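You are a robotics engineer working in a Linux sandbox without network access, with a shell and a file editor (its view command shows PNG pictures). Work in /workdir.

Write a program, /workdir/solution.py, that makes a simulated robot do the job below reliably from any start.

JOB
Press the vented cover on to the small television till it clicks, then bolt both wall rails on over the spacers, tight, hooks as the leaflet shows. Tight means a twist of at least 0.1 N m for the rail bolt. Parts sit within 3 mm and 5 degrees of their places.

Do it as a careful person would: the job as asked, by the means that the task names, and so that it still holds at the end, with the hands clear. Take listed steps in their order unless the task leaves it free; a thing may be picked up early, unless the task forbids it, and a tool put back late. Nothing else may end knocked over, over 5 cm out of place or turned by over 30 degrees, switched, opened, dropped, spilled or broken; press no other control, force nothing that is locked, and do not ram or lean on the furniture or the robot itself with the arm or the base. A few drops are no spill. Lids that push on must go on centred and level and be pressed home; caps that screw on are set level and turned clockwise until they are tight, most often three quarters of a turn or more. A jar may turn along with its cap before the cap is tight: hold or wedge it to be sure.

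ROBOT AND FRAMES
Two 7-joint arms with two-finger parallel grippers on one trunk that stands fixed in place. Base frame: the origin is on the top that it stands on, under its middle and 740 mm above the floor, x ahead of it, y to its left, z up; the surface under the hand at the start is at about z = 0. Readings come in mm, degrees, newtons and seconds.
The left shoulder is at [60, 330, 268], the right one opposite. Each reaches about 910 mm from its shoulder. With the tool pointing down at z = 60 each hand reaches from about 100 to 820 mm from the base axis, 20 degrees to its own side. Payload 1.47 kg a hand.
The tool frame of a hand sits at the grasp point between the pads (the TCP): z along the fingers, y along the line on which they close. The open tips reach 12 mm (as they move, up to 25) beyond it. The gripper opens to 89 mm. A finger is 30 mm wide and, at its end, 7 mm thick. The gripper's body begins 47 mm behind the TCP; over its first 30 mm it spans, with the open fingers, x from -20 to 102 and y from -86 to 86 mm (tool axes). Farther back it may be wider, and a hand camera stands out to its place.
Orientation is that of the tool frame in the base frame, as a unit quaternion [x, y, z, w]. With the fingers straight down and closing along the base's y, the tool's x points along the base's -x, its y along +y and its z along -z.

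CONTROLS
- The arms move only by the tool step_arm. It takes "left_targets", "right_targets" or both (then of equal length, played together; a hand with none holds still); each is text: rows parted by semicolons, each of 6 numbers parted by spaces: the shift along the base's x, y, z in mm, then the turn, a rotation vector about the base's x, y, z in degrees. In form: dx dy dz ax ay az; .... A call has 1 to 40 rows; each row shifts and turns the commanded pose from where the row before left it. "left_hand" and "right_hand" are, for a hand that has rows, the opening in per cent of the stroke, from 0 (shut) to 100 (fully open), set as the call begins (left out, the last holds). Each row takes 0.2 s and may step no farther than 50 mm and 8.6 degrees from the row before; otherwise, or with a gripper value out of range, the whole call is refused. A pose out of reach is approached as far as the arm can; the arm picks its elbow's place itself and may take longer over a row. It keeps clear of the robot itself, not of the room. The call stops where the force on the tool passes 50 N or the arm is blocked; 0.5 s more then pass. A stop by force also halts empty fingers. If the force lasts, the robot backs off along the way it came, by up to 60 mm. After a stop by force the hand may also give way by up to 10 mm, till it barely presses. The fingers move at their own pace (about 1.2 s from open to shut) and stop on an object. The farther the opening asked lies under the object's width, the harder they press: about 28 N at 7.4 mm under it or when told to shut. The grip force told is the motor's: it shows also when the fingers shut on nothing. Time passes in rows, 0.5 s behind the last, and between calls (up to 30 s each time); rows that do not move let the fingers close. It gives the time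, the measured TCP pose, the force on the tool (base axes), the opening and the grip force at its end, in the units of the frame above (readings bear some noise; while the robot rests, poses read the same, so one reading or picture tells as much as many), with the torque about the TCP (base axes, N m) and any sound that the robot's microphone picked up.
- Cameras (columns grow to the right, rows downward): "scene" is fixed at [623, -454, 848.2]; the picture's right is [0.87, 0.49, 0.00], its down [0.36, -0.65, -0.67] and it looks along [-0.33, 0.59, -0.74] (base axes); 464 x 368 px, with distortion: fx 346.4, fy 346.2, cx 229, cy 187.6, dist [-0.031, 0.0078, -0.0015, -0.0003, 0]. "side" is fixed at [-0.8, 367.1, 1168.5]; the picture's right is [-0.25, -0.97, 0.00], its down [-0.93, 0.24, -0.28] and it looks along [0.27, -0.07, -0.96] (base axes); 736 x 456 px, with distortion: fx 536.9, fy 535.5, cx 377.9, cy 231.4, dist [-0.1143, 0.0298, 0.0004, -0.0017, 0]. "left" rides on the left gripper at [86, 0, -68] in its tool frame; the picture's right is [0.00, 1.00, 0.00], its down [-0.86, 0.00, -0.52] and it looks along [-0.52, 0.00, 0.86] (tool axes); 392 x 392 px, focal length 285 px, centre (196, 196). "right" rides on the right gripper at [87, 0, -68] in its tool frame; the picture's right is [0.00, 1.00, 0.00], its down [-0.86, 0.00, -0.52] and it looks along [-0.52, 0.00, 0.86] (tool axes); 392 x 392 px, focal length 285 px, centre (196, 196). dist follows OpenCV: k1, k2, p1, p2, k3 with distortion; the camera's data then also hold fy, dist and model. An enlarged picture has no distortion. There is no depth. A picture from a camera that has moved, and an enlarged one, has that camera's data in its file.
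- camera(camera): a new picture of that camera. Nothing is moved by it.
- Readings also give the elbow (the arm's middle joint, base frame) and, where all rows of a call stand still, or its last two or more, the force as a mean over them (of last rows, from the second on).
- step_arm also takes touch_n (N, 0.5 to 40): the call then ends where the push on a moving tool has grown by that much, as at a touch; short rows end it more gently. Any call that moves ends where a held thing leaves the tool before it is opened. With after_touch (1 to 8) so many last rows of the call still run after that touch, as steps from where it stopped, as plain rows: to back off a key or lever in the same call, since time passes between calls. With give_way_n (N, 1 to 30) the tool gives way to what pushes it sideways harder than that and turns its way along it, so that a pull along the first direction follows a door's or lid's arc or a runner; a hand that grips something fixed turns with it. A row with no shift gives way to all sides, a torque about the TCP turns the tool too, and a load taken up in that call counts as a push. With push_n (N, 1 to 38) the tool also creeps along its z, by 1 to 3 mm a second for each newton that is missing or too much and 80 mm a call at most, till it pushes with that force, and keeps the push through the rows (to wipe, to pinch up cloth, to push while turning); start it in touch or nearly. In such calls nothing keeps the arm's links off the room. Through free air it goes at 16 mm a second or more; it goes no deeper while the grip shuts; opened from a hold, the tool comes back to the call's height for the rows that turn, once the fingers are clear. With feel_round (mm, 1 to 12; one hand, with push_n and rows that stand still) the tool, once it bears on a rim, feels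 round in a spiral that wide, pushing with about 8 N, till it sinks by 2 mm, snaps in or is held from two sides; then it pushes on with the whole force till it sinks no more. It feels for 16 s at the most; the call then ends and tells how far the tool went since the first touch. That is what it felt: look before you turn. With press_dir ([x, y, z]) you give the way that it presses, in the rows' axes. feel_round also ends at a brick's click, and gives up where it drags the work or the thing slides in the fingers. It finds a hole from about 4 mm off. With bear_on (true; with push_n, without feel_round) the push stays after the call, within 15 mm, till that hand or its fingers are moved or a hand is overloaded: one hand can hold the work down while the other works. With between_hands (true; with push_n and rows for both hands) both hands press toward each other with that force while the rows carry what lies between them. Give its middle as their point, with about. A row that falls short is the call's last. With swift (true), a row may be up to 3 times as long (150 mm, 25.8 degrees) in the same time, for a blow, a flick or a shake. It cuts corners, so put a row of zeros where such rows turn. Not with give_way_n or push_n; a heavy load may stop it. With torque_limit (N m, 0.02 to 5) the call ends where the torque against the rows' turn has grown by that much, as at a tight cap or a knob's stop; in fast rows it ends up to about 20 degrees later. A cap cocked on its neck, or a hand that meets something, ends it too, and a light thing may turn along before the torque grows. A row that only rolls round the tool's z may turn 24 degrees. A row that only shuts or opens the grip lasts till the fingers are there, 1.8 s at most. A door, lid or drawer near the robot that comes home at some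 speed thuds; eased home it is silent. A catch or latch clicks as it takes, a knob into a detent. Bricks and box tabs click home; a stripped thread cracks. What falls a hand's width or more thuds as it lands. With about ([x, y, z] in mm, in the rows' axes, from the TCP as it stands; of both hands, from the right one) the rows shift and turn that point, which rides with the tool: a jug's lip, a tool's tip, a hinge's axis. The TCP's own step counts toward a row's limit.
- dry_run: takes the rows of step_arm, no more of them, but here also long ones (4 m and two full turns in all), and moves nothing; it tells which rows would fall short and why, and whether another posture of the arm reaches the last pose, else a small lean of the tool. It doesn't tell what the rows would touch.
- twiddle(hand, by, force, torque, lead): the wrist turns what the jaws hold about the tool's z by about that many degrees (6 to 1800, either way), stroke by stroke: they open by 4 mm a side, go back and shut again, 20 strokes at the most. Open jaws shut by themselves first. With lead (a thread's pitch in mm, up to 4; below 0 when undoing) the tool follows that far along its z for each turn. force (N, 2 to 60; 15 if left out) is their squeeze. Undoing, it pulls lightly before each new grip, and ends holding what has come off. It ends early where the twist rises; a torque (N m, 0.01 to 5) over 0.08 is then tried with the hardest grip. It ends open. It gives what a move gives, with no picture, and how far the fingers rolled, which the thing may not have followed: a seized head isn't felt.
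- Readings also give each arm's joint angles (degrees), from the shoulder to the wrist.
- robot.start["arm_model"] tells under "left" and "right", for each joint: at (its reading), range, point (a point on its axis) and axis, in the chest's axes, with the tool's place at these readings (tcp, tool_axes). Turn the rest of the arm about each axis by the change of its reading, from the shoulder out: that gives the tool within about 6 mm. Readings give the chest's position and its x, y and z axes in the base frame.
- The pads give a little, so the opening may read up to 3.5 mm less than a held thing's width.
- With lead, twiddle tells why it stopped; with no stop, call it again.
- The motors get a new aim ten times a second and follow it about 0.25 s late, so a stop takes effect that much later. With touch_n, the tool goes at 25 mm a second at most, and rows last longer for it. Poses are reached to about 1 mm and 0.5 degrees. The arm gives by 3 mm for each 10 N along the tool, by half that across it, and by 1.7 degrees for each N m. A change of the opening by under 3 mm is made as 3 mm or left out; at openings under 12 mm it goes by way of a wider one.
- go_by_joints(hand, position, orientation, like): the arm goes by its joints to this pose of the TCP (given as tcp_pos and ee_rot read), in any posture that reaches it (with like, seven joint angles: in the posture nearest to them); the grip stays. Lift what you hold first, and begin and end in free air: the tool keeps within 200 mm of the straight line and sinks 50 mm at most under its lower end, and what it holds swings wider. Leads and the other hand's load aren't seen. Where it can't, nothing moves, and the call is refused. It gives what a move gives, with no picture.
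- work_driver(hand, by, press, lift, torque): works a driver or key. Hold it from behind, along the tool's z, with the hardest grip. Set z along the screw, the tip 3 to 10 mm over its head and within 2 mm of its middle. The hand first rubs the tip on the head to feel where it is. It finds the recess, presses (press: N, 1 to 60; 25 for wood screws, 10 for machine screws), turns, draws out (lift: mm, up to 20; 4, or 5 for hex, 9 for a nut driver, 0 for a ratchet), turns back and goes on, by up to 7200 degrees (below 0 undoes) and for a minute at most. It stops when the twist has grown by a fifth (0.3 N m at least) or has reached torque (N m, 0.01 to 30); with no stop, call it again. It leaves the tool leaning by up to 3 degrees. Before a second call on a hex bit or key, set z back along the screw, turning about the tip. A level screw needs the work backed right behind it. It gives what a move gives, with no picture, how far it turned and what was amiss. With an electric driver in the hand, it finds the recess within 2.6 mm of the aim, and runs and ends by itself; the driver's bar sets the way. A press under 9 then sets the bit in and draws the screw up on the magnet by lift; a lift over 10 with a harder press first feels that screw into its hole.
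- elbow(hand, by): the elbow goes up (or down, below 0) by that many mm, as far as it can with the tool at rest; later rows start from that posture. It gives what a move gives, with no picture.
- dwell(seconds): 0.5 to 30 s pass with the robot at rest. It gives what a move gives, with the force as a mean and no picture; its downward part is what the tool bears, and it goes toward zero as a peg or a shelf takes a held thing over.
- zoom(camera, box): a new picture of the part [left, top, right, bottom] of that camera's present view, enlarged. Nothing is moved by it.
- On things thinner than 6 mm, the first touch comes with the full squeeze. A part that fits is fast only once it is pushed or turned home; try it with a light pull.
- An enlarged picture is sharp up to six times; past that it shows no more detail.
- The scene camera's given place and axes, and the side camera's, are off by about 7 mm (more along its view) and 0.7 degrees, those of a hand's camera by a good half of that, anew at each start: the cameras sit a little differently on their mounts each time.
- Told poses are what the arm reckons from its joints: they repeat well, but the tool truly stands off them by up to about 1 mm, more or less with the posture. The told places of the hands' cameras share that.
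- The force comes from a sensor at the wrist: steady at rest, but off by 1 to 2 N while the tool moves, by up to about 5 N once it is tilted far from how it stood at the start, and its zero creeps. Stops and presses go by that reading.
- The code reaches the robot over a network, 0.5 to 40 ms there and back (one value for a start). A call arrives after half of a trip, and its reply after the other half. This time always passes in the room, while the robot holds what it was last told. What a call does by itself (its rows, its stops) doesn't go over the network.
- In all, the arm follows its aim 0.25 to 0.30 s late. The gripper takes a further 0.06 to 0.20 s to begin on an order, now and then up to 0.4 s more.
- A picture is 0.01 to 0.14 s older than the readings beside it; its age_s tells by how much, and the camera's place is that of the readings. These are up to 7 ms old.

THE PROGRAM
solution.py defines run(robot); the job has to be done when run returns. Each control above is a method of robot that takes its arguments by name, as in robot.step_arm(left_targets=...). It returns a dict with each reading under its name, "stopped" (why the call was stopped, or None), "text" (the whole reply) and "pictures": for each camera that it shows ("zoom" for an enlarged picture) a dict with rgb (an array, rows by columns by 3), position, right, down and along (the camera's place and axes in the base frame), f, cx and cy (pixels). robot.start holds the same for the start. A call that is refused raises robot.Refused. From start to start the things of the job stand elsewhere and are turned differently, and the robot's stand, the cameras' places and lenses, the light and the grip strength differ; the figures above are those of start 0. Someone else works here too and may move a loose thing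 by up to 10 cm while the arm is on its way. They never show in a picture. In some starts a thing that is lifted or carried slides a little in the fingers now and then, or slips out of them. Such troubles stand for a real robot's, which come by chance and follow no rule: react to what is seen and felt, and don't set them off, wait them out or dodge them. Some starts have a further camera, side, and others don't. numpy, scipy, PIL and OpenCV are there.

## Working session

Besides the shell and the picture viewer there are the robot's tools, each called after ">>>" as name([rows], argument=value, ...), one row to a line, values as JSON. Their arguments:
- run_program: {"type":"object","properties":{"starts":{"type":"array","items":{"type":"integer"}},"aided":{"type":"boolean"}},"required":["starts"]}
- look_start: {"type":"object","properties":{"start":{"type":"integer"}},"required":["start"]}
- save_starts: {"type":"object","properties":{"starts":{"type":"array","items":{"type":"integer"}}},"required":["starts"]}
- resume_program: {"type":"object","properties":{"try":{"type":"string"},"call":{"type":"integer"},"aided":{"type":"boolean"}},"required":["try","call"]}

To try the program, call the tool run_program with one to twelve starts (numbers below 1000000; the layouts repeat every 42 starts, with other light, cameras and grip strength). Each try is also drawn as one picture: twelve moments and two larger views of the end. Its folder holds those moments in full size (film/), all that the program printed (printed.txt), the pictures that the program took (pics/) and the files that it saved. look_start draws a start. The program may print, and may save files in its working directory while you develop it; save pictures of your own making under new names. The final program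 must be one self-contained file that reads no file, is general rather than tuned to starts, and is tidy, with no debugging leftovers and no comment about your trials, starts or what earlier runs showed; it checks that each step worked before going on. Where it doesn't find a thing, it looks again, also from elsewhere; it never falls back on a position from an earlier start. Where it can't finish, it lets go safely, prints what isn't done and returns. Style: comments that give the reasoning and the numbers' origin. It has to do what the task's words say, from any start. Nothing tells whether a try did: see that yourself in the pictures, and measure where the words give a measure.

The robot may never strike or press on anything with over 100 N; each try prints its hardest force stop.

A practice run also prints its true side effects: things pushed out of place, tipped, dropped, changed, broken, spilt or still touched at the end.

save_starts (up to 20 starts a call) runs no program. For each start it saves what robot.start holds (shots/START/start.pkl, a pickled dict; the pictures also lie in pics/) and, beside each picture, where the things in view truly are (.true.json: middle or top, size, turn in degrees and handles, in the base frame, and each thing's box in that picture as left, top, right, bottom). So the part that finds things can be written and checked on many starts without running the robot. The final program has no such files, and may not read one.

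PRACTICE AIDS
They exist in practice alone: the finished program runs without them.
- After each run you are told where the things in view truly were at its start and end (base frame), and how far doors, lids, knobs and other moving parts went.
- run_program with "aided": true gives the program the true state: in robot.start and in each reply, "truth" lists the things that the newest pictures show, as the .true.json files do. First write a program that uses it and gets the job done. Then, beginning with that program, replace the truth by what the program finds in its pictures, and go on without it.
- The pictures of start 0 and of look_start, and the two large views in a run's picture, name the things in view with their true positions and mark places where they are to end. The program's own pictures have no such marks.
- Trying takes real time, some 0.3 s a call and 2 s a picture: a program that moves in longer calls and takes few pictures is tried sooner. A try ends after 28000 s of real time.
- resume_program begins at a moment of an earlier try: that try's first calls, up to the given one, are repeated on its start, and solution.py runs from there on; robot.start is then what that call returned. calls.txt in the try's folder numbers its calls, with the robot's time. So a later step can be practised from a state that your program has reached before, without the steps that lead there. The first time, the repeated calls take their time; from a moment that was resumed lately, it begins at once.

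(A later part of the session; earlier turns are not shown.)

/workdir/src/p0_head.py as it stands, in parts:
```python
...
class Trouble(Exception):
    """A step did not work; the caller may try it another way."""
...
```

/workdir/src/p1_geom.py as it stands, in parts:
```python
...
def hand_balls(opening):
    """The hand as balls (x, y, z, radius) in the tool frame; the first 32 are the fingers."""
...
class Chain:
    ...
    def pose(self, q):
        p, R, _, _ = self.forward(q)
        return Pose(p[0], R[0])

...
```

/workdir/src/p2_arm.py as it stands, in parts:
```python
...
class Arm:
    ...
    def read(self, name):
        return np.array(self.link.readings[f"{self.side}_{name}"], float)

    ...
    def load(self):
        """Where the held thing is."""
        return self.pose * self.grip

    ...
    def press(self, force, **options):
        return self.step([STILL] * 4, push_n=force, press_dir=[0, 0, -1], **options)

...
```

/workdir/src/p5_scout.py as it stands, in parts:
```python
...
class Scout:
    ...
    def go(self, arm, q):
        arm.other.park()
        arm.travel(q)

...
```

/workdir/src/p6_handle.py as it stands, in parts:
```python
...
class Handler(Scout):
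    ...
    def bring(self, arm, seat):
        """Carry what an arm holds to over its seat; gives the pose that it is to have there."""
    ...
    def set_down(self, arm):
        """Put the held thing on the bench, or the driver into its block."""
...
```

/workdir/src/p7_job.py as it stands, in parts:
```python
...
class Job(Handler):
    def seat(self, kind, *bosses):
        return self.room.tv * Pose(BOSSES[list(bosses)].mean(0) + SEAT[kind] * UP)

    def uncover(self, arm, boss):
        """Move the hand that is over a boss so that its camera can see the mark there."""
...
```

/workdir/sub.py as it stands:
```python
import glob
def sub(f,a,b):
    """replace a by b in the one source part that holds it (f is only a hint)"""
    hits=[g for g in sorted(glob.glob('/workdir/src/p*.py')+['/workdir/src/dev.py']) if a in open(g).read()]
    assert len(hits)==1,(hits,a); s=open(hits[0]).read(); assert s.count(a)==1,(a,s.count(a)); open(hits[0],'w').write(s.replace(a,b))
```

```bash
cd /workdir && grep -h " cal " runs/03[0-4]*/notes.txt | cut -c1-120 | awk '{$1="";print}' | head -100; cat rec.py log.py | head -60
```

```text
 cal right 32 0.16 err [1.487, -0.929, 2.497, -0.269, 0.314, 0.414] tv [350.43, 10.15, 0.0, -0.15]
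 cal left 31 0.24 err [4.567, 0.849, -2.801, 0.085, -0.094, 0.295] tv [350.11, 10.61, 0.0, -0.01]
 cal right 32 0.18 err [3.256, -1.223, 2.221, 0.268, 0.035, -0.728] tv [350.41, 110.37, 0.0, 0.03]
 cal left 32 0.13 err [4.974, 0.635, 6.359, -0.215, -0.273, -0.352] tv [350.49, 110.06, 0.0, 0.11]
 cal right 32 0.15 err [0.601, 4.018, -2.327, 0.052, -0.228, -0.163] tv [349.7, 109.73, 0.0, -0.01]
 cal left 32 0.14 err [0.238, -0.26, -2.606, -0.311, 0.197, -0.045] tv [350.23, 110.25, 0.0, 0.05]
 cal right 31 0.15 err [-1.447, -0.167, -9.095, 0.201, 0.225, 0.046] tv [350.3, -190.41, 0.0, -0.12]
 cal left 28 0.08 err [2.241, 0.137, -1.924, -0.105, -0.218, 0.001] tv [350.08, -189.52, 0.0, -0.08]
 cal right 32 0.13 err [3.779, 1.392, -1.033, -0.1, -0.029, 0.198] tv [350.89, 60.12, 0.0, -0.18]
 cal left 32 0.16 err [0.515, -1.37, 16.185, -0.199, -0.029, -0.182] tv [349.44, 60.27, 0.0, -0.06]
 cal right 32 0.12 err [0.412, -4.238, 2.016, -0.169, 0.166, -0.083] tv [349.96, -90.2, 0.0, 0.08]
 cal left 32 0.11 err [-0.954, 2.068, 5.759, 0.208, 0.426, -0.149] tv [350.55, -90.05, 0.0, 0.02]
 cal right 32 0.09 err [0.2, -4.18, 0.093, -0.36, -0.049, 0.148] tv [350.25, 109.83, 0.0, -0.02]
 cal left 32 0.08 err [-0.492, 2.197, -1.848, -0.208, 0.018, -0.47] tv [350.06, 109.63, 0.0, 0.03]
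 cal right 32 0.15 err [2.72, 0.94, 2.2, -0.461, -0.098, -0.252] tv [350.12, 10.21, 0.0, 0.04]
 cal left 32 0.35 err [4.934, 2.166, 1.703, -0.306, 0.335, -0.152] tv [350.47, 9.99, 0.0, 0.24]
 cal right 32 0.11 err [3.289, -1.67, -0.148, 0.166, -0.6, 0.172] tv [350.08, 209.97, 0.0, 0.0]
 cal left 32 0.18 err [0.286, 0.037, 9.071, -0.401, 0.309, -0.058] tv [349.95, 210.4, 0.0, 0.12]
 cal right 32 0.11 err [-0.998, 2.792, -6.904, 0.061, 0.204, 0.137] tv [350.05, 210.13, 0.0, -0.03]
 cal left 32 0.11 err [0.877, -5.194, 9.953, 0.013, 0.359, -0.293] tv [350.38, 210.18, 0.0, 0.1]
 cal right 28 0.17 err [2.018, 1.535, 1.085, -0.149, -0.154, 0.067] tv [299.83, 159.62, 0.0, 0.03]
 cal left 31 0.11 err [3.056, -2.831, -6.322, -0.186, 0.008, 0.133] tv [300.14, 160.12, 0.0, -0.04]
 cal right 32 0.2 err [-0.329, -1.083, 0.93, -0.227, 0.238, -0.138] tv [300.14, -139.91, 0.0, -0.07]
 cal left 23 0.18 err [-1.69, 2.059, -8.39, -0.226, 0.446, -0.257] tv [300.08, -140.48, 0.0, -0.05]
 cal right 32 0.13 err [-0.276, 2.034, 6.349, -0.224, -0.207, 0.125] tv [349.64, 10.3, 0.0, 0.03]
 cal left 32 0.15 err [0.049, -4.25, -6.788, 0.409, -0.132, -0.161] tv [350.38, 9.77, 0.0, -0.02]
 cal right 32 0.47 err [0.322, -0.99, 8.119, 0.384, -0.376, -0.466] tv [350.18, 109.58, 0.0, -0.21]
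 cal left 32 0.1 err [2.883, 2.429, 5.387, 0.313, -0.126, 0.027] tv [350.16, 109.84, 0.0, -0.08]
 cal right 32 0.13 err [0.562, 0.511, -2.455, -0.335, -0.333, -0.473] tv [350.11, 109.81, 0.0, 0.07]
 cal left 31 0.21 err [-0.596, -2.981, 4.323, -0.078, 0.232, -0.379] tv [349.42, 110.84, 0.0, 0.0]
 cal right 28 0.11 err [4.36, 1.778, 1.15, -0.37, 0.3, 0.282] tv [300.07, 160.07, 0.0, 0.01]
 cal left 32 0.13 err [4.407, 3.252, 2.672, -0.266, -0.076, 0.305] tv [300.09, 159.9, 0.0, -0.09]
 cal right 32 0.14 err [-2.656, 4.306, -8.263, 0.119, -0.078, 0.014] tv [349.57, 210.12, 0.0, 0.01]
 cal left 32 0.24 err [1.218, 0.964, -0.442, 0.259, 0.174, -0.165] tv [349.26, 209.97, 0.0, -0.07]
 cal right 32 0.1 err [-0.868, -2.195, 1.706, 0.298, -0.054, 0.087] tv [350.27, 209.95, 0.0, -0.03]
 cal left 32 0.12 err [2.8, 2.612, -5.045, -0.116, 0.024, 0.456] tv [350.16, 209.91, 0.0, -0.09]
 cal right 32 0.1 err [-3.621, 0.841, -2.211, 0.216, 0.3, 0.178] tv [349.76, 10.11, 0.0, 0.05]
 cal left 32 0.22 err [1.457, -1.162, 7.251, 0.342, 0.318, -0.447] tv [350.93, 9.24, 0.0, -0.05]
 cal right 30 0.13 err [-1.18, 2.913, -8.697, 0.121, -0.314, -0.355] tv [349.95, -189.89, 0.0, 0.03]
 cal left 28 0.1 err [-0.09, -1.58, 4.196, -0.046, 0.046, -0.257] tv [350.06, -189.95, 0.0, 0.05]
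 cal right 32 0.13 err [2.59, -1.318, 0.981, -0.105, -0.049, -0.187] tv [350.16, 110.39, 0.0, 0.1]
 cal left 32 0.27 err [-3.745, 1.327, 8.848, 0.255, 0.557, 0.133] tv [349.45, 111.32, 0.0, 0.0]
 cal right 32 0.1 err [-0.206, 2.223, -0.139, 0.057, -0.109, 0.342] tv [350.28, 209.73, 0.0, -0.03]
 cal left 32 0.1 err [-3.524, 2.303, -3.411, -0.219, 0.116, -0.018] tv [350.04, 209.99, 0.0, -0.03]
 cal right 31 0.14 err [-1.39, 4.394, 7.529, 0.171, 0.335, 0.406] tv [350.05, -190.06, 0.0, -0.03]
 cal left 28 0.08 err [-2.125, -1.83, 1.839, -0.299, 0.116, 0.116] tv [350.12, -190.13, 0.0, -0.02]
 cal right 31 0.2 err [-4.1, 1.682, -1.579, -0.107, 0.378, 0.473] tv [349.93, -190.67, 0.0, -0.36]
 cal left 28 0.28 err [1.101, 0.912, 0.627, 0.059, 0.142, -0.125] tv [350.23, -188.89, 0.0, 0.01]
 cal right 32 0.14 err [1.862, 1.832, -5.796, -0.295, -0.114, 0.168] tv [349.9, 209.85, 0.0, 0.09]
 cal left 32 0.17 err [1.251, -0.952, 1.261, -0.552, 0.012, 0.324] tv [349.79, 210.27, 0.0, 0.03]
 cal right 32 0.17 err [-0.682, 2.044, 3.076, 0.136, 0.219, 0.001] tv [349.3, -189.82, 0.0, 0.1]
 cal left 28 0.13 err [-1.173, 5.04, 6.908, -0.52, -0.297, 0.202] tv [349.87, -189.83, 0.0, -0.22]
 cal right 32 0.15 err [-4.214, -5.031, 0.382, -0.077, -0.302, 0.014] tv [349.7, 209.47, 0.0, 0.01]
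 cal left 32 0.1 err [2.574, 0.725, -0.968, 0.482, 0.303, 0.104] tv [349.95, 209.81, 0.0, -0.03]
 cal right 32 0.13 err [-0.813, -3.491, 3.507, -0.197, -0.185, 0.141] tv [350.11, 210.34, 0.0, 0.0]
 cal left 32 0.12 err [-0.963, -1.009, -4.009, -0.044, 0.361, 0.215] tv [350.1, 209.95, 0.0, -0.07]
 cal right 32 0.32 err [0.953, -3.637, -6.166, -0.411, -0.334, 0.073] tv [350.12, 209.82, 0.0, 0.04]
 cal left 32 0.26 err [0.962, -1.769, -7.021, 0.023, 0.048, 0.016] tv [350.44, 209.88, 0.0, -0.1]
 cal right 32 0.27 err [-0.057, -3.013, 10.255, -0.205, -0.1, -0.163] tv [349.71, 210.58, 0.0, 0.01]
 cal left 32 0.16 err [1.933, -1.893, 4.359, 0.056, 0.176, -0.174] tv [349.9, 209.9, 0.0, -0.31]
 cal right 32 0.13 err [-1.41, -3.413, -1.505, 0.008, -0.074, 0.193] tv [350.34, 209.69, 0.0, -0.07]
 cal left 32 0.09 err [-2.382, -4.284, 0.948, 0.283, -0.086, 0.228] tv [350.06, 210.02, 0.0, -0.02]
 cal right 32 0.11 err [3.274, -1.929, 2.551, -0.27, -0.167, 0.023] tv [349.95, 210.27, 0.0, 0.06]
 cal left 32 0.13 err [1.072, -1.377, -0.667, -0.116, -0.297, -0.076] tv [349.86, 209.18, 0.0, -0.06]
 cal right 31 0.09 err [-1.678, -0.634, -4.334, 0.283, 0.08, 0.064] tv [349.7, -190.06, 0.0, -0.08]
 cal left 28 0.11 err [1.902, -4.469, -6.645, 0.144, 0.308, 0.077] tv [350.31, -190.47, 0.0, 0.08]
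 cal right 32 0.2 err [-0.327, -0.654, -8.286, 0.221, -0.53, 0.315] tv [351.08, 209.67, 0.0, 0.02]
 cal left 31 0.12 err [-0.26, 2.325, -8.72, -0.631, -0.073, -0.121] tv [350.41, 209.65, 0.0, -0.05]
 cal right 28 0.14 err [2.407, -0.091, 5.681, -0.121, -0.137, 0.139] tv [300.66, 160.82, 0.0, -0.14]
 cal left 32 0.14 err [0.38, 2.681, -3.967, 0.157, 0.048, -0.004] tv [300.17, 159.97, 0.0, -0.13]
 cal right 32 0.18 err [2.139, -0.93, 1.545, -0.153, -0.101, 0.075] tv [350.42, 110.03, 0.0, -0.04]
 cal left 32 0.13 err [-3.195, -0.557, 1.517, -0.445, -0.234, -0.186] tv [350.33, 109.63, 0.0, -0.07]
 cal right 31 0.1 err [-1.993, -0.788, -4.068, 0.234, 0.158, -0.056] tv [349.69, -190.03, 0.0, 0.05]
 cal left 28 0.12 err [2.382, -3.991, -6.742, 0.249, 0.21, 0.241] tv [350.25, -190.38, 0.0, -0.1]
 cal right 32 0.11 err [-2.241, -0.435, 2.732, 0.131, 0.034, 0.176] tv [350.34, 209.76, 0.0, -0.07]
 cal left 31 0.16 err [2.974, -4.895, 0.453, 0.164, 0.046, 0.211] tv [349.69, 209.38, 0.0, -0.22]
 cal right 32 0.12 err [-2.422, -0.711, 1.436, 0.054, 0.102, 0.115] tv [350.65, 110.06, 0.0, -0.03]
 cal left 32 0.24 err [2.737, -0.81, 0.117, -0.257, -0.425, -0.232] tv [350.28, 109.43, 0.0, -0.06]
 cal right 32 0.17 err [-2.073, 1.847, -1.116, -0.052, 0.047, -0.28] tv [350.13, 210.49, 0.0, -0.07]
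 cal left 32 0.19 err [1.212, -3.418, 6.036, -0.345, -0.308, -0.176] tv [350.52, 210.11, 0.0, -0.14]
 cal right 32 0.14 err [1.379, -2.944, -3.365, 0.103, 0.165, 0.043] tv [349.43, 110.4, 0.0, -0.01]
 cal left 32 0.14 err [-1.466, -1.371, -0.157, 0.118, -0.005, -0.29] tv [350.69, 109.57, 0.0, 0.03]
 cal right 32 0.1 err [-0.48, -1.3, 3.885, 0.196, 0.226, 0.305] tv [349.78, 9.91, 0.0, 0.0]
 cal left 32 0.2 err [-5.078, 0.735, -7.264, -0.161, -0.19, 0.236] tv [349.32, 10.39, 0.0, -0.09]
 cal right 32 0.07 err [1.63, 0.571, -0.666, -0.168, -0.121, 0.021] tv [350.41, 110.07, 0.0, -0.01]
 cal left 32 0.15 err [3.555, 0.372, 2.95, -0.388, -0.011, 0.351] tv [350.32, 110.65, 0.0, 0.02]
 cal right 32 0.13 err [-0.389, -1.89, 4.194, -0.497, -0.075, -0.11] tv [349.88, 210.42, 0.0, 0.04]
 cal left 32 0.16 err [-1.074, 2.409, -1.12, -0.42, 0.032, 0.147] tv [350.23, 209.99, 0.0, -0.13]
import pickle,cv2,numpy as np,sys
def load(d):
    start,log=pickle.load(open(d+'/rec.pkl','rb'))
    return start,log
def pic(reply):
    p=dict(reply['pictures']['zoom']); p['rgb']=cv2.imdecode(p['rgb'],1); return p
if __name__=='__main__':
    # rec.py dir cols scale [from to step | list]
    from mont import mont
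    st,log=load(sys.argv[1]); ims=[]
    sel=eval(sys.argv[4]) if len(sys.argv)>4 else range(1,len(log)+1)
    for i,(n,kw,r) in enumerate(log,1):
        if n=='zoom' and i in sel:
            im=pic(r)['rgb'][...,::-1].copy(); cv2.putText(im,f"{i} {kw['camera'][0]}",(3,14),0,0.5,(0,255,255),1); ims.append(im)
    print(len(ims)); mont(ims,'v/a.png',int(sys.argv[2]),float(sys.argv[3]))
def shots(log,start=None,S=None,errs=None):
    """yields (call no, side, Shot, readings, raw picture)"""
    rd=dict(start or {})
    for i,(n,kw,r) in enumerate(log,1):
        if isinstance(r,str): continue
        rd.update(r)
        if n=='zoom':
            d=pic(r);side=kw['camera']
            u,_,vt=np.linalg.svd(np.array([d['right'],d['down'],d['along']]).T@S.CAMERA_AXES.T)
            tool=S.Pose(rd[side+'_tcp_pos'],u@vt)
            cam=tool*S.Pose(S.CAMERA_PLACE,S.CAMERA_AXES)
            if errs: cam=cam*S.nudge(errs[side])
            yield i,side,S.Shot(d['rgb'].astype(np.float32),d['f'],np.array([d['cx'],d['cy']])-.5,tool,cam,rd[side+'_opening']),dict(rd),d
import sys,numpy as np
from rec import load
st,log=load(sys.argv[1]); a,b=int(sys.argv[2]),int(sys.argv[3])
for i,(n,kw,r) in enumerate(log,1):
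    if not a<=i<=b: continue
    if isinstance(r,str): print(i,n,{k:np.round(v,1).tolist() if isinstance(v,list) else v for k,v in kw.items()},'REFUSED',r); continue
    if n=='zoom':
        if len(sys.argv)>4: print(i,'zoom',kw['box'])
        continue
    if n=='dry_run': print(i,'dry',r['text'][:150]); continue
    side=kw.get('hand') or ('left' if 'left_targets' in kw else 'right')
    o={k:v for k,v in kw.items() if not k.endswith('targets') and k not in('hand','position','orientation','like','press_dir')}
    t=kw.get(side+'_targets'); tot=np.array([x.split() for x in t.split(';')],float).sum(0).round(1)[:3].tolist() if t else ''
    ex=[l for l in r['text'].split('\n') if not l.startswith(('left','right','chest','time','head pan'))]
    print(i,n[:4],side[0],tot,*[f'{k}={v if not isinstance(v,float) else round(v,1)}' for k,v in o.items()],'t',round(r['time']),'p',np.round(r[side+'_tcp_pos'],1).tolist(),'F',np.round(r[side+'_ft_force'],1).tolist(),'o',r[side+'_opening'],*[e[:110] for e in ex])
```

```bash
cd /workdir && python3 log.py runs/034_start220 126 168 | cut -c1-330; python3 rec.py runs/034_start220 4 0.8 "[102,104,129,131,133,145,156,168]"
```

```text
126 step l [0.3, -0.0, -0.0] t 155 p [453.1, 484.2, 61.1] F [0.4, -0.2, 0.3] o 29.2
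127 step l [0.0, 0.0, -30.0] touch_n=7 t 157 p [452.6, 484.6, 31.0] F [0.1, -0.6, 0.0] o 29.2
128 step l [0.0, 0.0, 0.0] left_hand=0.0 t 158 p [452.7, 484.5, 30.9] F [0.0, -0.5, 0.1] o 14.8
130 step l [0.0, 0.0, 90.0] t 160 p [452.9, 484.1, 120.5] F [0.3, -0.6, -0.2] o 14.8
132 go_b l  t 162 p [401.4, 61.6, 131.8] F [0.1, -0.5, 0.0] o 14.8
135 step l [-0.4, 0.3, -38.0] t 164 p [400.6, 60.8, 94.3] F [0.5, -0.3, -0.4] o 14.8
136 step l [-0.4, -0.0, 0.2] t 165 p [399.6, 60.9, 94.8] F [0.5, -0.4, -0.2] o 14.8
137 step l [0.3, -0.1, -0.2] t 166 p [399.6, 60.9, 94.7] F [0.6, -0.4, -0.1] o 14.8
138 step l [0.2, -0.0, -0.1] t 167 p [400.9, 60.7, 94.4] F [0.4, -0.3, 0.0] o 14.8
139 step l [-0.3, 0.0, 0.0] t 168 p [400.9, 60.7, 94.5] F [0.3, -0.4, 0.1] o 14.8
140 step l [0.0, 0.0, -13.5] touch_n=3 t 171 p [400.0, 60.8, 86.3] F [0.0, -0.5, 0.5] o 14.8 stopped in row 10 (left hand): the force on the tool changed by as much as was asked; the commanded pose now l
141 step l [0.0, 0.0, 0.0] push_n=6 feel_round=3 t 188 p [396.9, 61.6, 85.7] F [-1.7, -0.8, 6.0] o 14.8 the left tool went since the first touch: [-3.1, 1.0, -0.6]
142 step l [0.0, 0.0, 8.0] t 190 p [396.4, 62.4, 91.0] F [0.4, -0.4, -0.1] o 14.8
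143 step l [0.0, 0.0, 51.8] t 191 p [396.6, 61.8, 143.0] F [0.3, -0.8, -0.1] o 14.8
144 go_b l  t 192 p [400.3, 60.9, 132.3] F [0.7, -0.2, -0.3] o 14.8
147 step l [-3.3, 0.6, -38.0] t 193 p [396.7, 61.0, 94.1] F [0.2, -0.4, 0.2] o 14.8
148 step l [0.4, 0.1, 0.3] t 194 p [397.9, 61.3, 95.2] F [0.0, -0.5, 0.4] o 14.8
149 step l [-0.4, -0.1, -0.4] t 195 p [397.9, 60.9, 94.0] F [0.3, -0.5, 0.3] o 14.8
150 step l [-0.3, 0.1, 0.2] t 196 p [397.5, 61.1, 94.8] F [0.2, -0.7, 0.2] o 14.8
151 step l [0.0, 0.0, -13.8] touch_n=3 t 199 p [397.3, 61.1, 85.5] F [0.2, -0.4, 0.5] o 14.8 stopped in row 11 (left hand): the force on the tool changed by as much as was asked; the commanded pose now l
152 step l [0.0, 0.0, 0.0] push_n=6 feel_round=3 t 216 p [395.8, 59.7, 85.6] F [-11.1, 7.4, 11.7] o 14.8 the left tool went since the first touch: [-1.5, -1.2, 0.1]
153 step l [0.0, 0.0, 8.0] t 218 p [399.4, 57.0, 91.7] F [0.2, -0.5, 0.2] o 14.8
154 step l [0.0, 0.0, 51.9] t 219 p [399.7, 56.4, 144.6] F [0.3, -0.7, 0.0] o 14.8
155 go_b l  t 220 p [400.2, 60.3, 132.7] F [0.2, -0.7, 0.0] o 14.8
158 step l [-5.2, -0.9, -38.0] t 222 p [395.2, 60.1, 94.9] F [0.2, -0.3, 0.3] o 14.8
159 step l [0.1, -0.4, -0.3] t 223 p [395.5, 59.0, 94.8] F [0.3, -0.4, 0.1] o 14.8
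160 step l [-0.1, 0.3, -0.2] t 224 p [395.5, 59.1, 94.8] F [0.3, -0.6, 0.0] o 14.8
161 step l [-0.1, 0.2, -0.1] t 224 p [395.3, 60.4, 93.6] F [0.2, -0.6, 0.4] o 14.8
162 step l [-0.0, -0.3, 0.4] t 225 p [395.3, 59.2, 94.7] F [0.2, -0.8, -0.1] o 14.8
163 step l [0.0, 0.0, -13.7] touch_n=3 t 228 p [395.4, 58.9, 85.7] F [0.6, -0.5, 0.7] o 14.8 stopped in row 11 (left hand): the force on the tool changed by as much as was asked; the commanded pose now l
164 step l [0.0, 0.0, 0.0] push_n=6 feel_round=3 t 245 p [394.9, 59.0, 85.7] F [2.4, 2.0, 4.7] o 14.8 the left tool went since the first touch: [-0.6, 0.1, 0.1]
165 step l [0.0, 0.0, 8.0] t 247 p [393.4, 58.4, 91.7] F [0.7, -0.4, -0.1] o 14.8
166 step l [0.0, 0.0, 51.8] t 248 p [393.8, 58.5, 143.5] F [0.4, -0.6, 0.2] o 14.8
167 go_b l  t 250 p [451.8, 486.2, 117.3] F [0.6, -0.6, -0.4] o 14.8
8
```

View /workdir/v/a.png

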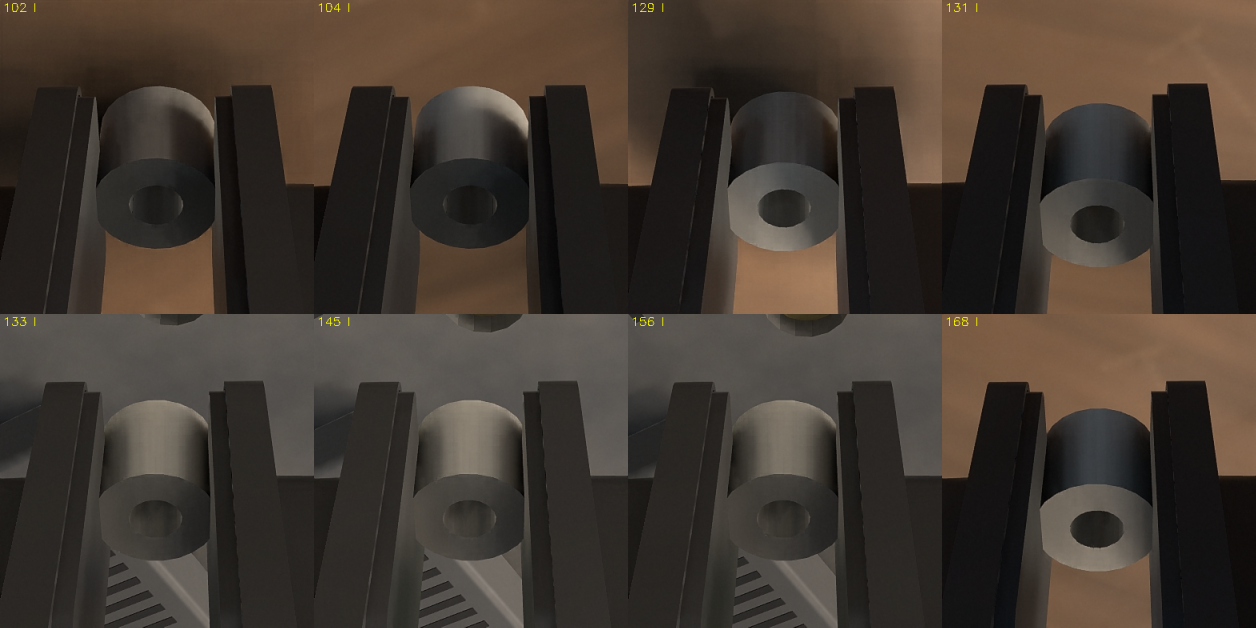

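```bash
cd /workdir && python3 - <<'E'
import glob,re,numpy as np
from collections import Counter
for key in ('spacer touch','bolt touch','rail touch','cover touch'):
    v=[]
    for f in sorted(glob.glob('runs/0[23]*/notes.txt')):
        L=open(f).read().splitlines()
        for i,l in enumerate(L):
            t=l.split(' ',1)[1]
            if t.startswith(key+' ') and not t.startswith(key+' 2 '):
                h=float(t[len(key):].split()[0]); v.append(h)
                if key!='cover touch' and h>2: print(f[5:17],l[:40],'|',' | '.join(x.split(' ',1)[1][:30] for x in L[i+1:i+3]))
    print(key,len(v),sorted(Counter(np.round(v).astype(int).tolist()).items()))
E
```

```text
020_start108 199 spacer touch 5.0 | spacer felt 1.1 |   ring 1.0 1.29
020_start111 123 spacer touch 2.6 | spacer felt 2.7 | TROUBLE fit_spacer (0,) the sp
020_start111 131 spacer touch 2.4 | spacer felt 2.4 |   ring 1.0 0.99
021_start114 165 spacer touch 3.7 | spacer felt -0.1 |   ring 1.0 0.96
021_start115 161 spacer touch 3.7 | spacer felt 0.1 |   ring 1.0 1.11
021_start115 187 spacer touch 4.2 | spacer felt 0.3 |   ring 1.0 1.22
021_start116 94 spacer touch 3.9 | spacer felt 0.2 |   ring 1.0 1.23
021_start116 169 spacer touch 3.8 | spacer felt -0.1 |   ring 1.0 1.21
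021_start121 179 spacer touch 4.1 | spacer felt -0.2 |   ring 1.0 0.98
021_start121 209 spacer touch 4.5 | spacer felt -0.1 |   ring 1.0 1.04
021_start123 184 spacer touch 3.3 | spacer felt -0.1 |   ring 1.0 1.11
025_start127 153 spacer touch 3.8 | spacer felt -0.2 |   ring 1.0 0.98
025_start129 212 spacer touch 4.2 | spacer felt -0.0 |   ring 0.97 0.93
025_start130 141 spacer touch 3.5 | spacer felt -0.3 |   ring 1.0 0.9
025_start132 133 spacer touch 3.9 | spacer felt -0.3 |   ring 1.0 0.85
025_start132 190 spacer touch 3.8 | spacer felt -0.4 |   ring 1.0 0.77
025_start133 156 spacer touch 4.0 | spacer felt 0.0 |   ring 1.0 0.99
028_start126 143 spacer touch 3.3 | spacer felt -0.4 |   ring 1.0 0.89
028_start137 220 spacer touch 3.6 | spacer felt 0.1 |   ring 1.0 1.24
028_start140 185 spacer touch 3.7 | spacer felt -0.3 |   ring 1.0 0.91
028_start155 104 spacer touch 3.8 | spacer felt -0.2 |   ring 1.0 1.29
028_start165 186 spacer touch 4.2 | spacer felt 0.4 |   ring 1.0 1.1
029_start141 196 spacer touch 3.9 | spacer felt 0.0 |   ring 0.95 0.88
029_start149 236 spacer touch 3.8 | spacer felt 0.0 |   ring 0.95 0.88
030_start178 170 spacer touch 3.9 | spacer felt 0.0 |   ring 1.0 1.07
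030_start186 134 spacer touch 3.2 | spacer felt 1.5 |   ring 1.0 0.91
030_start186 186 spacer touch 3.8 | spacer felt -0.2 |   ring 1.0 1.01
030_start187 164 spacer touch 3.7 | spacer felt 0.0 |   ring 1.0 1.02
030_start189 140 spacer touch 3.9 | spacer felt -0.3 |   ring 0.93 0.85
030_start193 150 spacer touch 3.6 | spacer felt -0.0 |   ring 1.0 1.2
031_start194 147 spacer touch 4.2 | spacer felt -0.1 |   ring 0.95 1.13
031_start195 152 spacer touch 3.7 | spacer felt 0.1 |   ring 0.97 0.98
031_start196 194 spacer touch 4.5 | spacer felt -0.3 |   ring 1.0 0.69
031_start197 184 spacer touch 3.7 | spacer felt 0.0 |   ring 1.0 1.13
031_start203 182 spacer touch 3.9 | spacer felt 0.0 |   ring 1.0 1.2
031_start204 189 spacer touch 3.6 | spacer felt 0.1 |   ring 1.0 1.31
031_start223 136 spacer touch 4.0 | spacer felt -0.1 |   ring 0.85 1.12
032_start205 170 spacer touch 4.3 | spacer felt -0.6 |   ring 1.0 1.14
032_start210 183 spacer touch 3.7 | spacer felt -0.3 |   ring 1.0 1.0
032_start244 117 spacer touch 3.9 | spacer felt -0.1 |   ring 1.0 1.07
033_start217 272 spacer touch 3.1 | spacer felt -0.3 |   ring 1.0 0.98
034_start220 110 spacer touch 3.4 | spacer felt -0.4 |   ring 0.95 0.92
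034_start220 140 spacer touch 3.8 | spacer felt 3.2 | TROUBLE fit_spacer (1,) the sp
034_start220 151 spacer touch 3.0 | spacer felt 3.1 | TROUBLE fit_spacer (1,) the sp
034_start220 163 spacer touch 3.2 | spacer felt 3.2 | TROUBLE fit_spacer (1,) the sp
034_start221 119 spacer touch 4.4 | spacer felt 1.4 |   ring 1.0 0.97
034_start221 219 spacer touch 4.2 | spacer felt 0.2 |   ring 1.0 1.36
spacer touch 321 [(-1, 1), (0, 260), (1, 11), (2, 3), (3, 8), (4, 37), (5, 1)]
020_start108 306 bolt touch 14.7 [-0.3  0.8] | bolt touch 2 14.8 | bolt felt -0.4
020_start109 306 bolt touch 13.7 [ 0.5 -0.5] | bolt touch 2 -1.4 |   ring 0.68 0.76
020_start109 336 bolt touch 13.8 [ 0.5 -0.6] | bolt touch 2 13.8 | bolt felt -1.5
020_start110 254 bolt touch 2.2 [ 1.2 -0.1] |   ring 0.72 0.24 | mark 0 bolt [-0.3 -0.4]
020_start110 328 bolt touch 13.4 [ 1.  -1.1] | bolt touch 2 13.5 | bolt felt -3.5
021_start112 348 bolt touch 2.2 [-0.1 -1. ] |   ring 0.9 1.5 | mark 2 bolt [ 0.8 -0.6]
021_start113 289 bolt touch 2.5 [ 0.5 -0.5] |   ring 0.97 2.16 | mark 1 bolt [-0. -1.]
021_start116 250 bolt touch 2.6 [-0.6  1.4] |   ring 0.97 1.38 | mark 0 bolt [-0.9  0.3]
021_start116 276 bolt touch 3.0 [-0.3  0.6] | bolt touch 2 2.8 |   ring 0.97 1.39
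021_start116 330 bolt touch 2.7 [-2.3  1.6] |   ring 0.85 1.83 | mark 3 bolt [-2.   1.1]
021_start121 335 bolt touch 16.9 [-0.7  0.4] | bolt felt 2.0 |   ring 0.85 1.73
021_start121 358 bolt touch 14.8 [0.8 0.5] | bolt touch 2 15.0 | bolt felt 0.9
021_start121 413 bolt touch 2.3 [0.9 0.5] |   ring 0.95 1.72 | mark 3 bolt [0.  1.3]
021_start122 296 bolt touch 2.2 [ 0.9 -0.5] |   ring 0.88 2.0 | mark 1 bolt [0.8 0.2]
021_start122 349 bolt touch 2.2 [0.5 0.1] |   ring 1.0 2.04 | mark 3 bolt [0.2 0. ]
021_start123 367 bolt touch 2.2 [0.4 0.8] |   ring 0.9 1.63 | mark 3 bolt [1.3 0.2]
025_start124 330 bolt touch 2.3 [0.2 0.1] |   ring 0.9 1.74 | mark 2 bolt [ 0.4 -0.4]
025_start125 334 bolt touch 2.3 [0.2 0.2] |   ring 0.88 1.68 | mark 2 bolt [1.1 0.4]
025_start125 360 bolt touch 2.3 [ 1.1 -0.4] |   ring 0.93 1.47 | mark 3 bolt [1.1 0.4]
025_start127 328 bolt touch 2.2 [-0.5  1.3] |   ring 0.9 1.55 | mark 3 bolt [-0.4  1. ]
025_start128 277 bolt touch 2.3 [-0.4  0. ] |   ring 0.95 1.8 | mark 0 bolt [-1.1 -0.6]
025_start128 355 bolt touch 2.2 [ 0.5 -0.3] |   ring 0.95 1.37 | mark 2 bolt [-0.2 -0. ]
025_start129 322 bolt touch 13.8 [ 0.3 -0. ] | bolt touch 2 8.4 | bolt felt 8.4
025_start129 387 bolt touch 14.6 [-0.2  1. ] | bolt touch 2 -0.4 |   ring 0.85 2.05
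025_start130 267 bolt touch 2.1 [-0.4  0.3] |   ring 0.95 1.81 | mark 0 bolt [-0.2  0.4]
025_start130 320 bolt touch 14.9 [ 0.8 -0. ] | bolt touch 2 -0.2 |   ring 0.8 1.84
025_start130 354 bolt touch 2.1 [-0.   0.7] |   ring 0.95 1.49 | mark 3 bolt [0.3 0.3]
025_start133 263 bolt touch 2.2 [-0. -1.] |   ring 0.93 1.54 | mark 0 bolt [ 0.4 -0. ]
025_start133 292 bolt touch 2.7 [ 0.7 -0.6] |   ring 0.88 1.22 | mark 1 bolt [ 0.3 -0.2]
025_start133 316 bolt touch 17.5 [0.1 0.7] | bolt felt 0.7 |   ring 0.88 1.89
025_start134 287 bolt touch 2.2 [-0.  -0.1] |   ring 0.88 1.71 | mark 0 bolt [0.3 0.1]
025_start134 312 bolt touch 2.2 [0.6 0. ] |   ring 1.0 2.0 | mark 1 bolt [0.  0.1]
025_start134 340 bolt touch 2.4 [ 0.6 -0.4] |   ring 0.97 2.18 | mark 2 bolt [-0.2  0. ]
028_start132 341 bolt touch 14.9 [ 0.5 -1. ] | bolt touch 2 2.0 |   ring 0.93 1.49
028_start133 277 bolt touch 2.6 [-0.3 -0.8] |   ring 0.93 1.57 | mark 0 bolt [ 0.  -0.7]
028_start133 301 bolt touch 2.1 [ 0.2 -1.5] |   ring 0.9 1.32 | mark 1 bolt [ 0.1 -0.7]
028_start133 389 bolt touch 2.3 [0.3 0.2] |   ring 0.93 1.3 | mark 3 bolt [ 0.7 -0. ]
028_start155 269 bolt touch 2.1 [-1.1 -0.7] |   ring 1.0 1.9 | mark 0 bolt [-0.8 -0.3]
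028_start165 293 bolt touch 14.6 [ 0.5 -0. ] | bolt touch 2 14.5 | bolt felt -0.8
028_start165 352 bolt touch 2.4 [-0.3 -0.2] |   ring 1.0 1.32 | mark 3 bolt [0.1 0.3]
029_start143 399 bolt touch 2.4 [-0.7  0.9] |   ring 0.93 1.21 | mark 0 bolt [-0.   0.8]
029_start143 499 bolt touch 2.5 [-0.5  0.1] |   ring 0.97 1.88 | mark 2 bolt [-0.5  0.9]
030_start178 274 bolt touch 15.2 [1.7 1. ] | bolt touch 2 2.6 |   ring 0.97 1.78
030_start178 306 bolt touch 2.4 [-0.1  0.5] |   ring 0.93 1.46 | mark 1 bolt [-0.7  0.9]
030_start181 287 bolt touch 2.3 [-0.3 -0.2] |   ring 0.9 1.85 | mark 1 bolt [ 0.5 -0.4]
030_start183 310 bolt touch 2.5 [ 2.2 -0.4] |   ring 1.0 1.14 | mark 1 bolt [ 1.5 -0. ]
030_start183 338 bolt touch 14.6 [ 1.5 -0.3] | bolt touch 2 -0.3 |   ring 0.82 1.64
030_start187 298 bolt touch 2.3 [0.7 0.3] |   ring 0.97 1.08 | mark 1 bolt [0.1 0.4]
030_start188 284 bolt touch 2.5 [-0.4  0.3] |   ring 0.93 1.82 | mark 0 bolt [-0.9  0.2]
030_start189 294 bolt touch 2.2 [-0.4  0.4] |   ring 0.88 1.56 | mark 0 bolt [ 0.1 -0.2]
030_start190 314 bolt touch 2.4 [ 0.3 -0.3] |   ring 0.9 1.45 | mark 1 bolt [-0.5 -0.2]
030_start190 368 bolt touch 2.1 [-0.9  0.7] |   ring 0.9 1.63 | mark 3 bolt [-0.3  0. ]
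030_start193 312 bolt touch 2.4 [0.7 0.9] |   ring 1.0 2.26 | mark 0 bolt [0.  0.6]
030_start193 338 bolt touch 2.1 [-0.3  1.6] |   ring 0.88 1.71 | mark 1 bolt [0.5 1.1]
031_start196 317 bolt touch 14.8 [ 0.1 -0.9] | bolt touch 2 1.9 |   ring 0.97 1.93
031_start196 346 bolt touch 2.1 [ 1.3 -1. ] |   ring 0.93 1.65 | mark 2 bolt [ 1.1 -1.2]
031_start197 269 bolt touch 8.5 [0.5 0.2] | bolt touch 2 8.7 | bolt felt 8.5
031_start197 309 bolt touch 2.3 [0.7 1.6] |   ring 0.93 1.01 | mark 0 bolt [-0.5  0.6]
031_start197 336 bolt touch 15.2 [0.6 0.9] | bolt touch 2 2.7 |   ring 0.97 2.0
031_start201 306 bolt touch 2.1 [-0.6 -0.7] |   ring 0.93 1.6 | mark 1 bolt [-0.1 -0.5]
031_start223 299 bolt touch 2.1 [-0.3 -0.5] |   ring 0.93 1.8 | mark 1 bolt [-0.1 -0.6]
032_start209 259 bolt touch 2.7 [-0.9  0.1] |   ring 0.95 1.71 | mark 0 bolt [-0.9  0.5]
032_start209 341 bolt touch 2.1 [ 0.1 -0. ] |   ring 0.97 1.39 | mark 3 bolt [-0.2  0.3]
032_start210 409 bolt touch 2.3 [0.2 0.2] |   ring 1.0 2.07 | mark 3 bolt [-1.   0.7]
032_start211 286 bolt touch 16.1 [ 0.1 -0.4] | bolt felt -0.1 |   ring 0.9 1.6
032_start212 407 bolt touch 2.4 [0.6 0.9] |   ring 0.95 1.74 | mark 0 bolt [-0.2  1.1]
032_start212 428 bolt touch 2.7 [0.3 1.2] |   ring 1.0 1.87 | mark 1 bolt [0.1 1.3]
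032_start212 477 bolt touch 2.4 [0.5 1.1] |   ring 1.0 2.09 | mark 3 bolt [-0.1  1.5]
034_start218 405 bolt touch 2.2 [-0.1 -0.2] |   ring 0.97 1.96 | mark 1 bolt [-0.6  0.3]
034_start221 397 bolt touch 2.4 [-0.1  1.2] |   ring 0.93 1.41 | mark 1 bolt [-0.6  0.9]
034_start221 639 bolt touch 2.2 [ 0.1 -0.1] |   ring 0.93 1.56 | mark 3 bolt [0.4 0.3]
bolt touch 273 [(-2, 1), (-1, 7), (0, 87), (1, 29), (2, 124), (3, 7), (8, 1), (13, 1), (14, 3), (15, 10), (16, 1), (17, 1), (18, 1)]
020_start110 226 rail touch 2.9 |   slot 0.85 1.0 [-0.2  0.5] |   slot 1.0 0.93 [-0.  1.]
021_start123 252 rail touch 2.5 |   slot 1.0 0.64 [ 2.5 -0.9] |   slot 0.93 1.0 [ 0.8 -0.1]
021_start123 266 rail touch 2.4 |   slot 1.0 1.0 [ 1.3 -0.5] |   slot 0.85 1.0 [-0.3  0. ]
028_start126 274 rail touch 4.0 |   slot 1.0 1.0 [-0.   0.6] |   slot 1.0 1.0 [ 0.  -0.6]
028_start165 241 rail touch 3.4 |   slot 1.0 1.0 [1.  0.6] |   slot 0.85 1.0 [0.1 0.3]
030_start180 221 rail touch 5.0 |   slot 0.93 1.0 [-1.   0.8] |   slot 0.98 1.0 [-1.   0.1]
030_start181 237 rail touch 3.8 |   slot 0.96 0.96 [0.1 0.5] |   slot 1.0 0.96 [ 0.7 -0.2]
030_start183 233 rail touch 2.6 |   slot 0.8 0.93 [-0.1  0.5] |   slot 1.0 0.96 [-0.9  0.1]
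030_start190 224 rail touch 3.5 |   slot 1.0 1.0 [0.1 0.3] |   slot 0.98 0.96 [-0.1 -0.1]
031_start204 217 rail touch 3.8 |   slot 1.0 1.0 [-0.6  0.2] |   slot 1.0 0.93 [-0.3 -0. ]
032_start207 206 rail touch 6.3 |   slot 1.0 1.0 [0.5 0. ] |   slot 1.0 1.0 [ 0.1 -0.4]
032_start209 228 rail touch 5.3 |   slot 1.0 1.0 [ 0.6 -0.1] |   slot 0.87 1.0 [-0.1  0.1]
032_start210 302 rail touch 3.7 |   slot 1.0 1.0 [ 0.5 -0.6] |   slot 0.98 1.0 [-0.4 -0.6]
032_start212 376 rail touch 4.3 |   slot 0.91 0.96 [-0.6  0.8] |   slot 1.0 1.0 [-0.6  0.3]
034_start218 288 rail touch 2.3 |   slot 1.0 0.82 [0.  1.1] |   slot 1.0 1.0 [0.3 0.4]
rail touch 166 [(-1, 6), (0, 131), (1, 13), (2, 4), (3, 3), (4, 6), (5, 2), (6, 1)]
cover touch 81 [(0, 8), (1, 32), (2, 7), (3, 17), (4, 11), (5, 2), (6, 1), (7, 1), (9, 1), (10, 1)]
```

```bash
cd /workdir && cat > /tmp/e.py <<'E'
from sub import sub
sub('', """        seat = self.bring(arm, self.seat("spacer", boss))
        self.uncover(arm, boss)
""", """        seat = self.bring(arm, self.seat("spacer", boss))
        # Its well in the cover is 4.5 mm deep. Fingers that land first would feel like the rim.
        if arm.fingertips() - arm.load.p[2] < 4:
            self.set_down(arm)
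            raise Trouble("the spacer had slid too far up the fingers")
        self.uncover(arm, boss)
""")
sub('', """        if height > 2:      # on the rim of its well in the cover, which is 4.5 mm deep
""", """        if height > 2.7:    # on the rim
""")
sub('', """            if arm.load.p[2] - seat.p[2] > 2.5:
""", """            if arm.load.p[2] - seat.p[2] > 2.7:
""")
sub('', """        if 3 < height < 16:     # on the spacer; the rail's floor would stop it at 17
""", """        # The spacer stops it at 15, the rail's floor at 17. Under 11 it is in the bore, and only the
        # fingers have landed: it drops once let go.
        if 11 < height < 16:
""")
sub('', """        if height > 3:
            arm.press(4, feel_round=3)
""", """        if height > 11:
            arm.press(4, feel_round=3)
""")
sub('', """> 11:      # any lower, it is in the bore and drops once let go
""", """> 11:
""")
sub('', """    # Clearance and routes
""", """    def fingertips(self):
        \"\"\"The height of the fingers' lowest point.\"\"\"
        fingers = hand_balls(self.opening)[:32]
        return (self.pose(fingers[:, :3])[:, 2] - fingers[:, 3]).min()

    # Clearance and routes
""")
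sub('', """            lowest = arm.load.p[2] if arm.held else arm.pose.p[2] - 25
""", """            lowest = arm.load.p[2] if arm.held else arm.fingertips()
""")
E
PYTHONPATH=/workdir python3 /tmp/e.py; grep -n "TROUBLE\|in hand bolt\|bolt touch" runs/034_start221/notes.txt | cut -c1-200 | head -30; python3 log.py runs/034_start221 335 350 | cut -c1-400; cat src/x_fall.py
```

```text
35:125 TROUBLE fit_spacer (0,) the spacer does not sit in its well
107:233 TROUBLE fit_rail (2, 3) the rail slipped out of the fingers
134:294 TROUBLE fit_rail (0, 1) the rail slipped out of the fingers
157:340 in hand bolt 0 [ 0.4 -0.   0. ] 0.0 0.93
159:342 in hand bolt 1 [ 0.  0. -0.] -0.0 0.98
161:343 TROUBLE fit_bolt (0,) go_by_joints was refused: it found no way there; nothing moved
163:346 TROUBLE fit_bolt (0,) go_by_joints was refused: it found no way there; nothing moved
165:347 TROUBLE fit_bolt (0,) go_by_joints was refused: it found no way there; nothing moved
167:349 in hand bolt 1 [ 0.   0.  -0.1] -0.1 0.93
174:363 in hand bolt 0 [-0.4 -0.   0. ] 0.0 0.75
176:365 in hand bolt 1 [ 0. -0. -0.] -0.7 0.77
178:368 in hand bolt 1 [ 0.  0. -0.] -0.6 0.79
181:375 bolt touch 0.1 [-0.4  1.3]
189:389 in hand bolt 0 [-0.5  0.1  0. ] 0.0 0.95
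191:391 in hand bolt 1 [ 0.  0. -0.] 0.1 0.98
193:394 in hand bolt 1 [ 0.  -0.   0.1] 0.0 0.93
196:397 bolt touch 2.4 [-0.1  1.2]
204:413 in hand bolt 0 [-0.5  0.   0. ] 0.0 0.82
206:415 in hand bolt 1 [ 0. -0. -0.] -0.7 0.82
209:420 TROUBLE fit_bolt (2,) the bolt slipped out of the fingers
219:467 in hand bolt 0 [-2.3 -0.3  0. ] 0.0 0.71
221:469 in hand bolt 1 [ 0.   0.3 -0.2] -0.7 0.82
223:471 in hand bolt 1 [ 0.   0.2 -0.2] -1.2 0.96
225:475 TROUBLE fit_bolt (2,) a bolt had first to be moved to a free spot
232:491 in hand bolt 0 [-0.7  0.   0. ] 0.0 0.86
234:493 in hand bolt 1 [ 0. -0.  0.] -0.7 0.91
236:496 in hand bolt 1 [ 0. -0.  0.] -0.5 0.95
239:499 bolt touch 0.4 [-0.9  2. ]
243:513 TROUBLE fit_bolt (3,) the bolt is not where it was
249:547 TROUBLE fit_bolt (3,) the bolt is not where it was
336 step r [-0.1, -0.3, 0.0] t 412 p [163.8, -232.2, 74.1] F [0.2, 0.0, 0.2] o 23.9
337 step r [-0.4, -0.1, -0.4] t 413 p [163.7, -232.2, 73.0] F [0.2, 0.1, 0.0] o 23.9
338 step r [0.0, -15.0, -26.0] touch_n=7 t 415 p [163.2, -247.5, 47.4] F [0.3, 0.2, 0.0] o 23.9
339 step r [0.0, 0.0, 0.0] right_hand=0.0 t 416 p [163.1, -247.5, 47.4] F [-0.1, 0.1, 0.3] o 10.7
341 step r [0.0, 40.0, 69.3] t 418 p [162.9, -207.1, 117.1] F [0.3, 0.0, -0.1] o 10.7
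343 go_by_joints {'hand': 'right', 'position': [224.2, 18.9, 135.0], 'like': [107.5, 21.4, -48.1, 112.9, 14.0, 83.7, 171.0], 'orientation': [-0.5, 0.8, -0.1, -0.2]} REFUSED it found no way there; nothing moved
344 step r [0.0, 0.0, 8.0] t 420 p [162.9, -207.3, 124.5] F [0.2, -0.1, -0.2] o 10.7
345 step r [0.0, 0.0, 40.3] t 421 p [162.8, -207.4, 164.7] F [0.0, -0.1, -0.2] o 10.7
346 go_by_joints {'hand': 'right', 'position': [204.0, -7.0, 203.5], 'like': [55.3, -1.9, 4.9, 122.0, 8.7, 83.1, 10.8], 'orientation': [0.9, 0.4, -0.2, 0.1]} REFUSED it found no way there; nothing moved
347 go_by_joints {'hand': 'right', 'position': [204.0, -7.0, 203.5], 'like': [55.3, -1.9, 4.9, 122.0, 8.7, 83.1, 10.8], 'orientation': [0.9, 0.4, -0.2, 0.1]} REFUSED it found no way there; nothing moved
348 go_b r  t 423 p [142.0, -113.6, 117.2] F [0.1, -0.2, -0.1] o 10.7
350 step r [20.0, -34.6, -54.3] t 424 p [162.2, -148.6, 62.6] F [0.1, -0.1, -0.1] o 10.7
# ===== development only: let go of a part over the set once in some steps, to practise the recovery
import random
FALLS = ('fit_cover', 'fit_rail', 'fit_spacer', 'fit_bolt')
_persist, _take = Job.persist, Handler.take
def persist(self, step, *a):
    name = step.__name__
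    self.drop = name in FALLS and (name in ('fit_cover', 'fit_rail') or a[0] in (0, 2))
    return _persist(self, step, *a)
def take(self, grasp):
    _take(self, grasp)
    kind, arm = grasp.thing.kind, grasp.arm
    if self.drop and arm.held and not grasp.thing.toppled:
        self.drop = False
        tv = self.room.tv; side = np.sign(tv.inverse()(arm.home.p)[1])
        for _ in range(30):
            goal = tv([random.uniform(-130, 130), side * random.uniform(60, 240), 0])
            goal[2] = max(arm.pose.p[2], 135)
            q, ok = arm.chain.solve(goal[None], (spin(UP, random.uniform(-30, 30)) @ arm.pose.R)[None], arm.q, 60)
            if ok[0] and arm.gaps(q)[0] > 15: break
        else: return
        self.go(arm, q[0])
        note('DROP', kind, tv.inverse()(arm.load.p).round())
        arm.step([np.r_[0, -side * 12, 0, 0, 0, 0]] * 3, arm.width + 8); arm.set_opening(0)
        self.check_hold(arm)
Job.persist, Handler.take = persist, take
ATTEMPTS = 6
```

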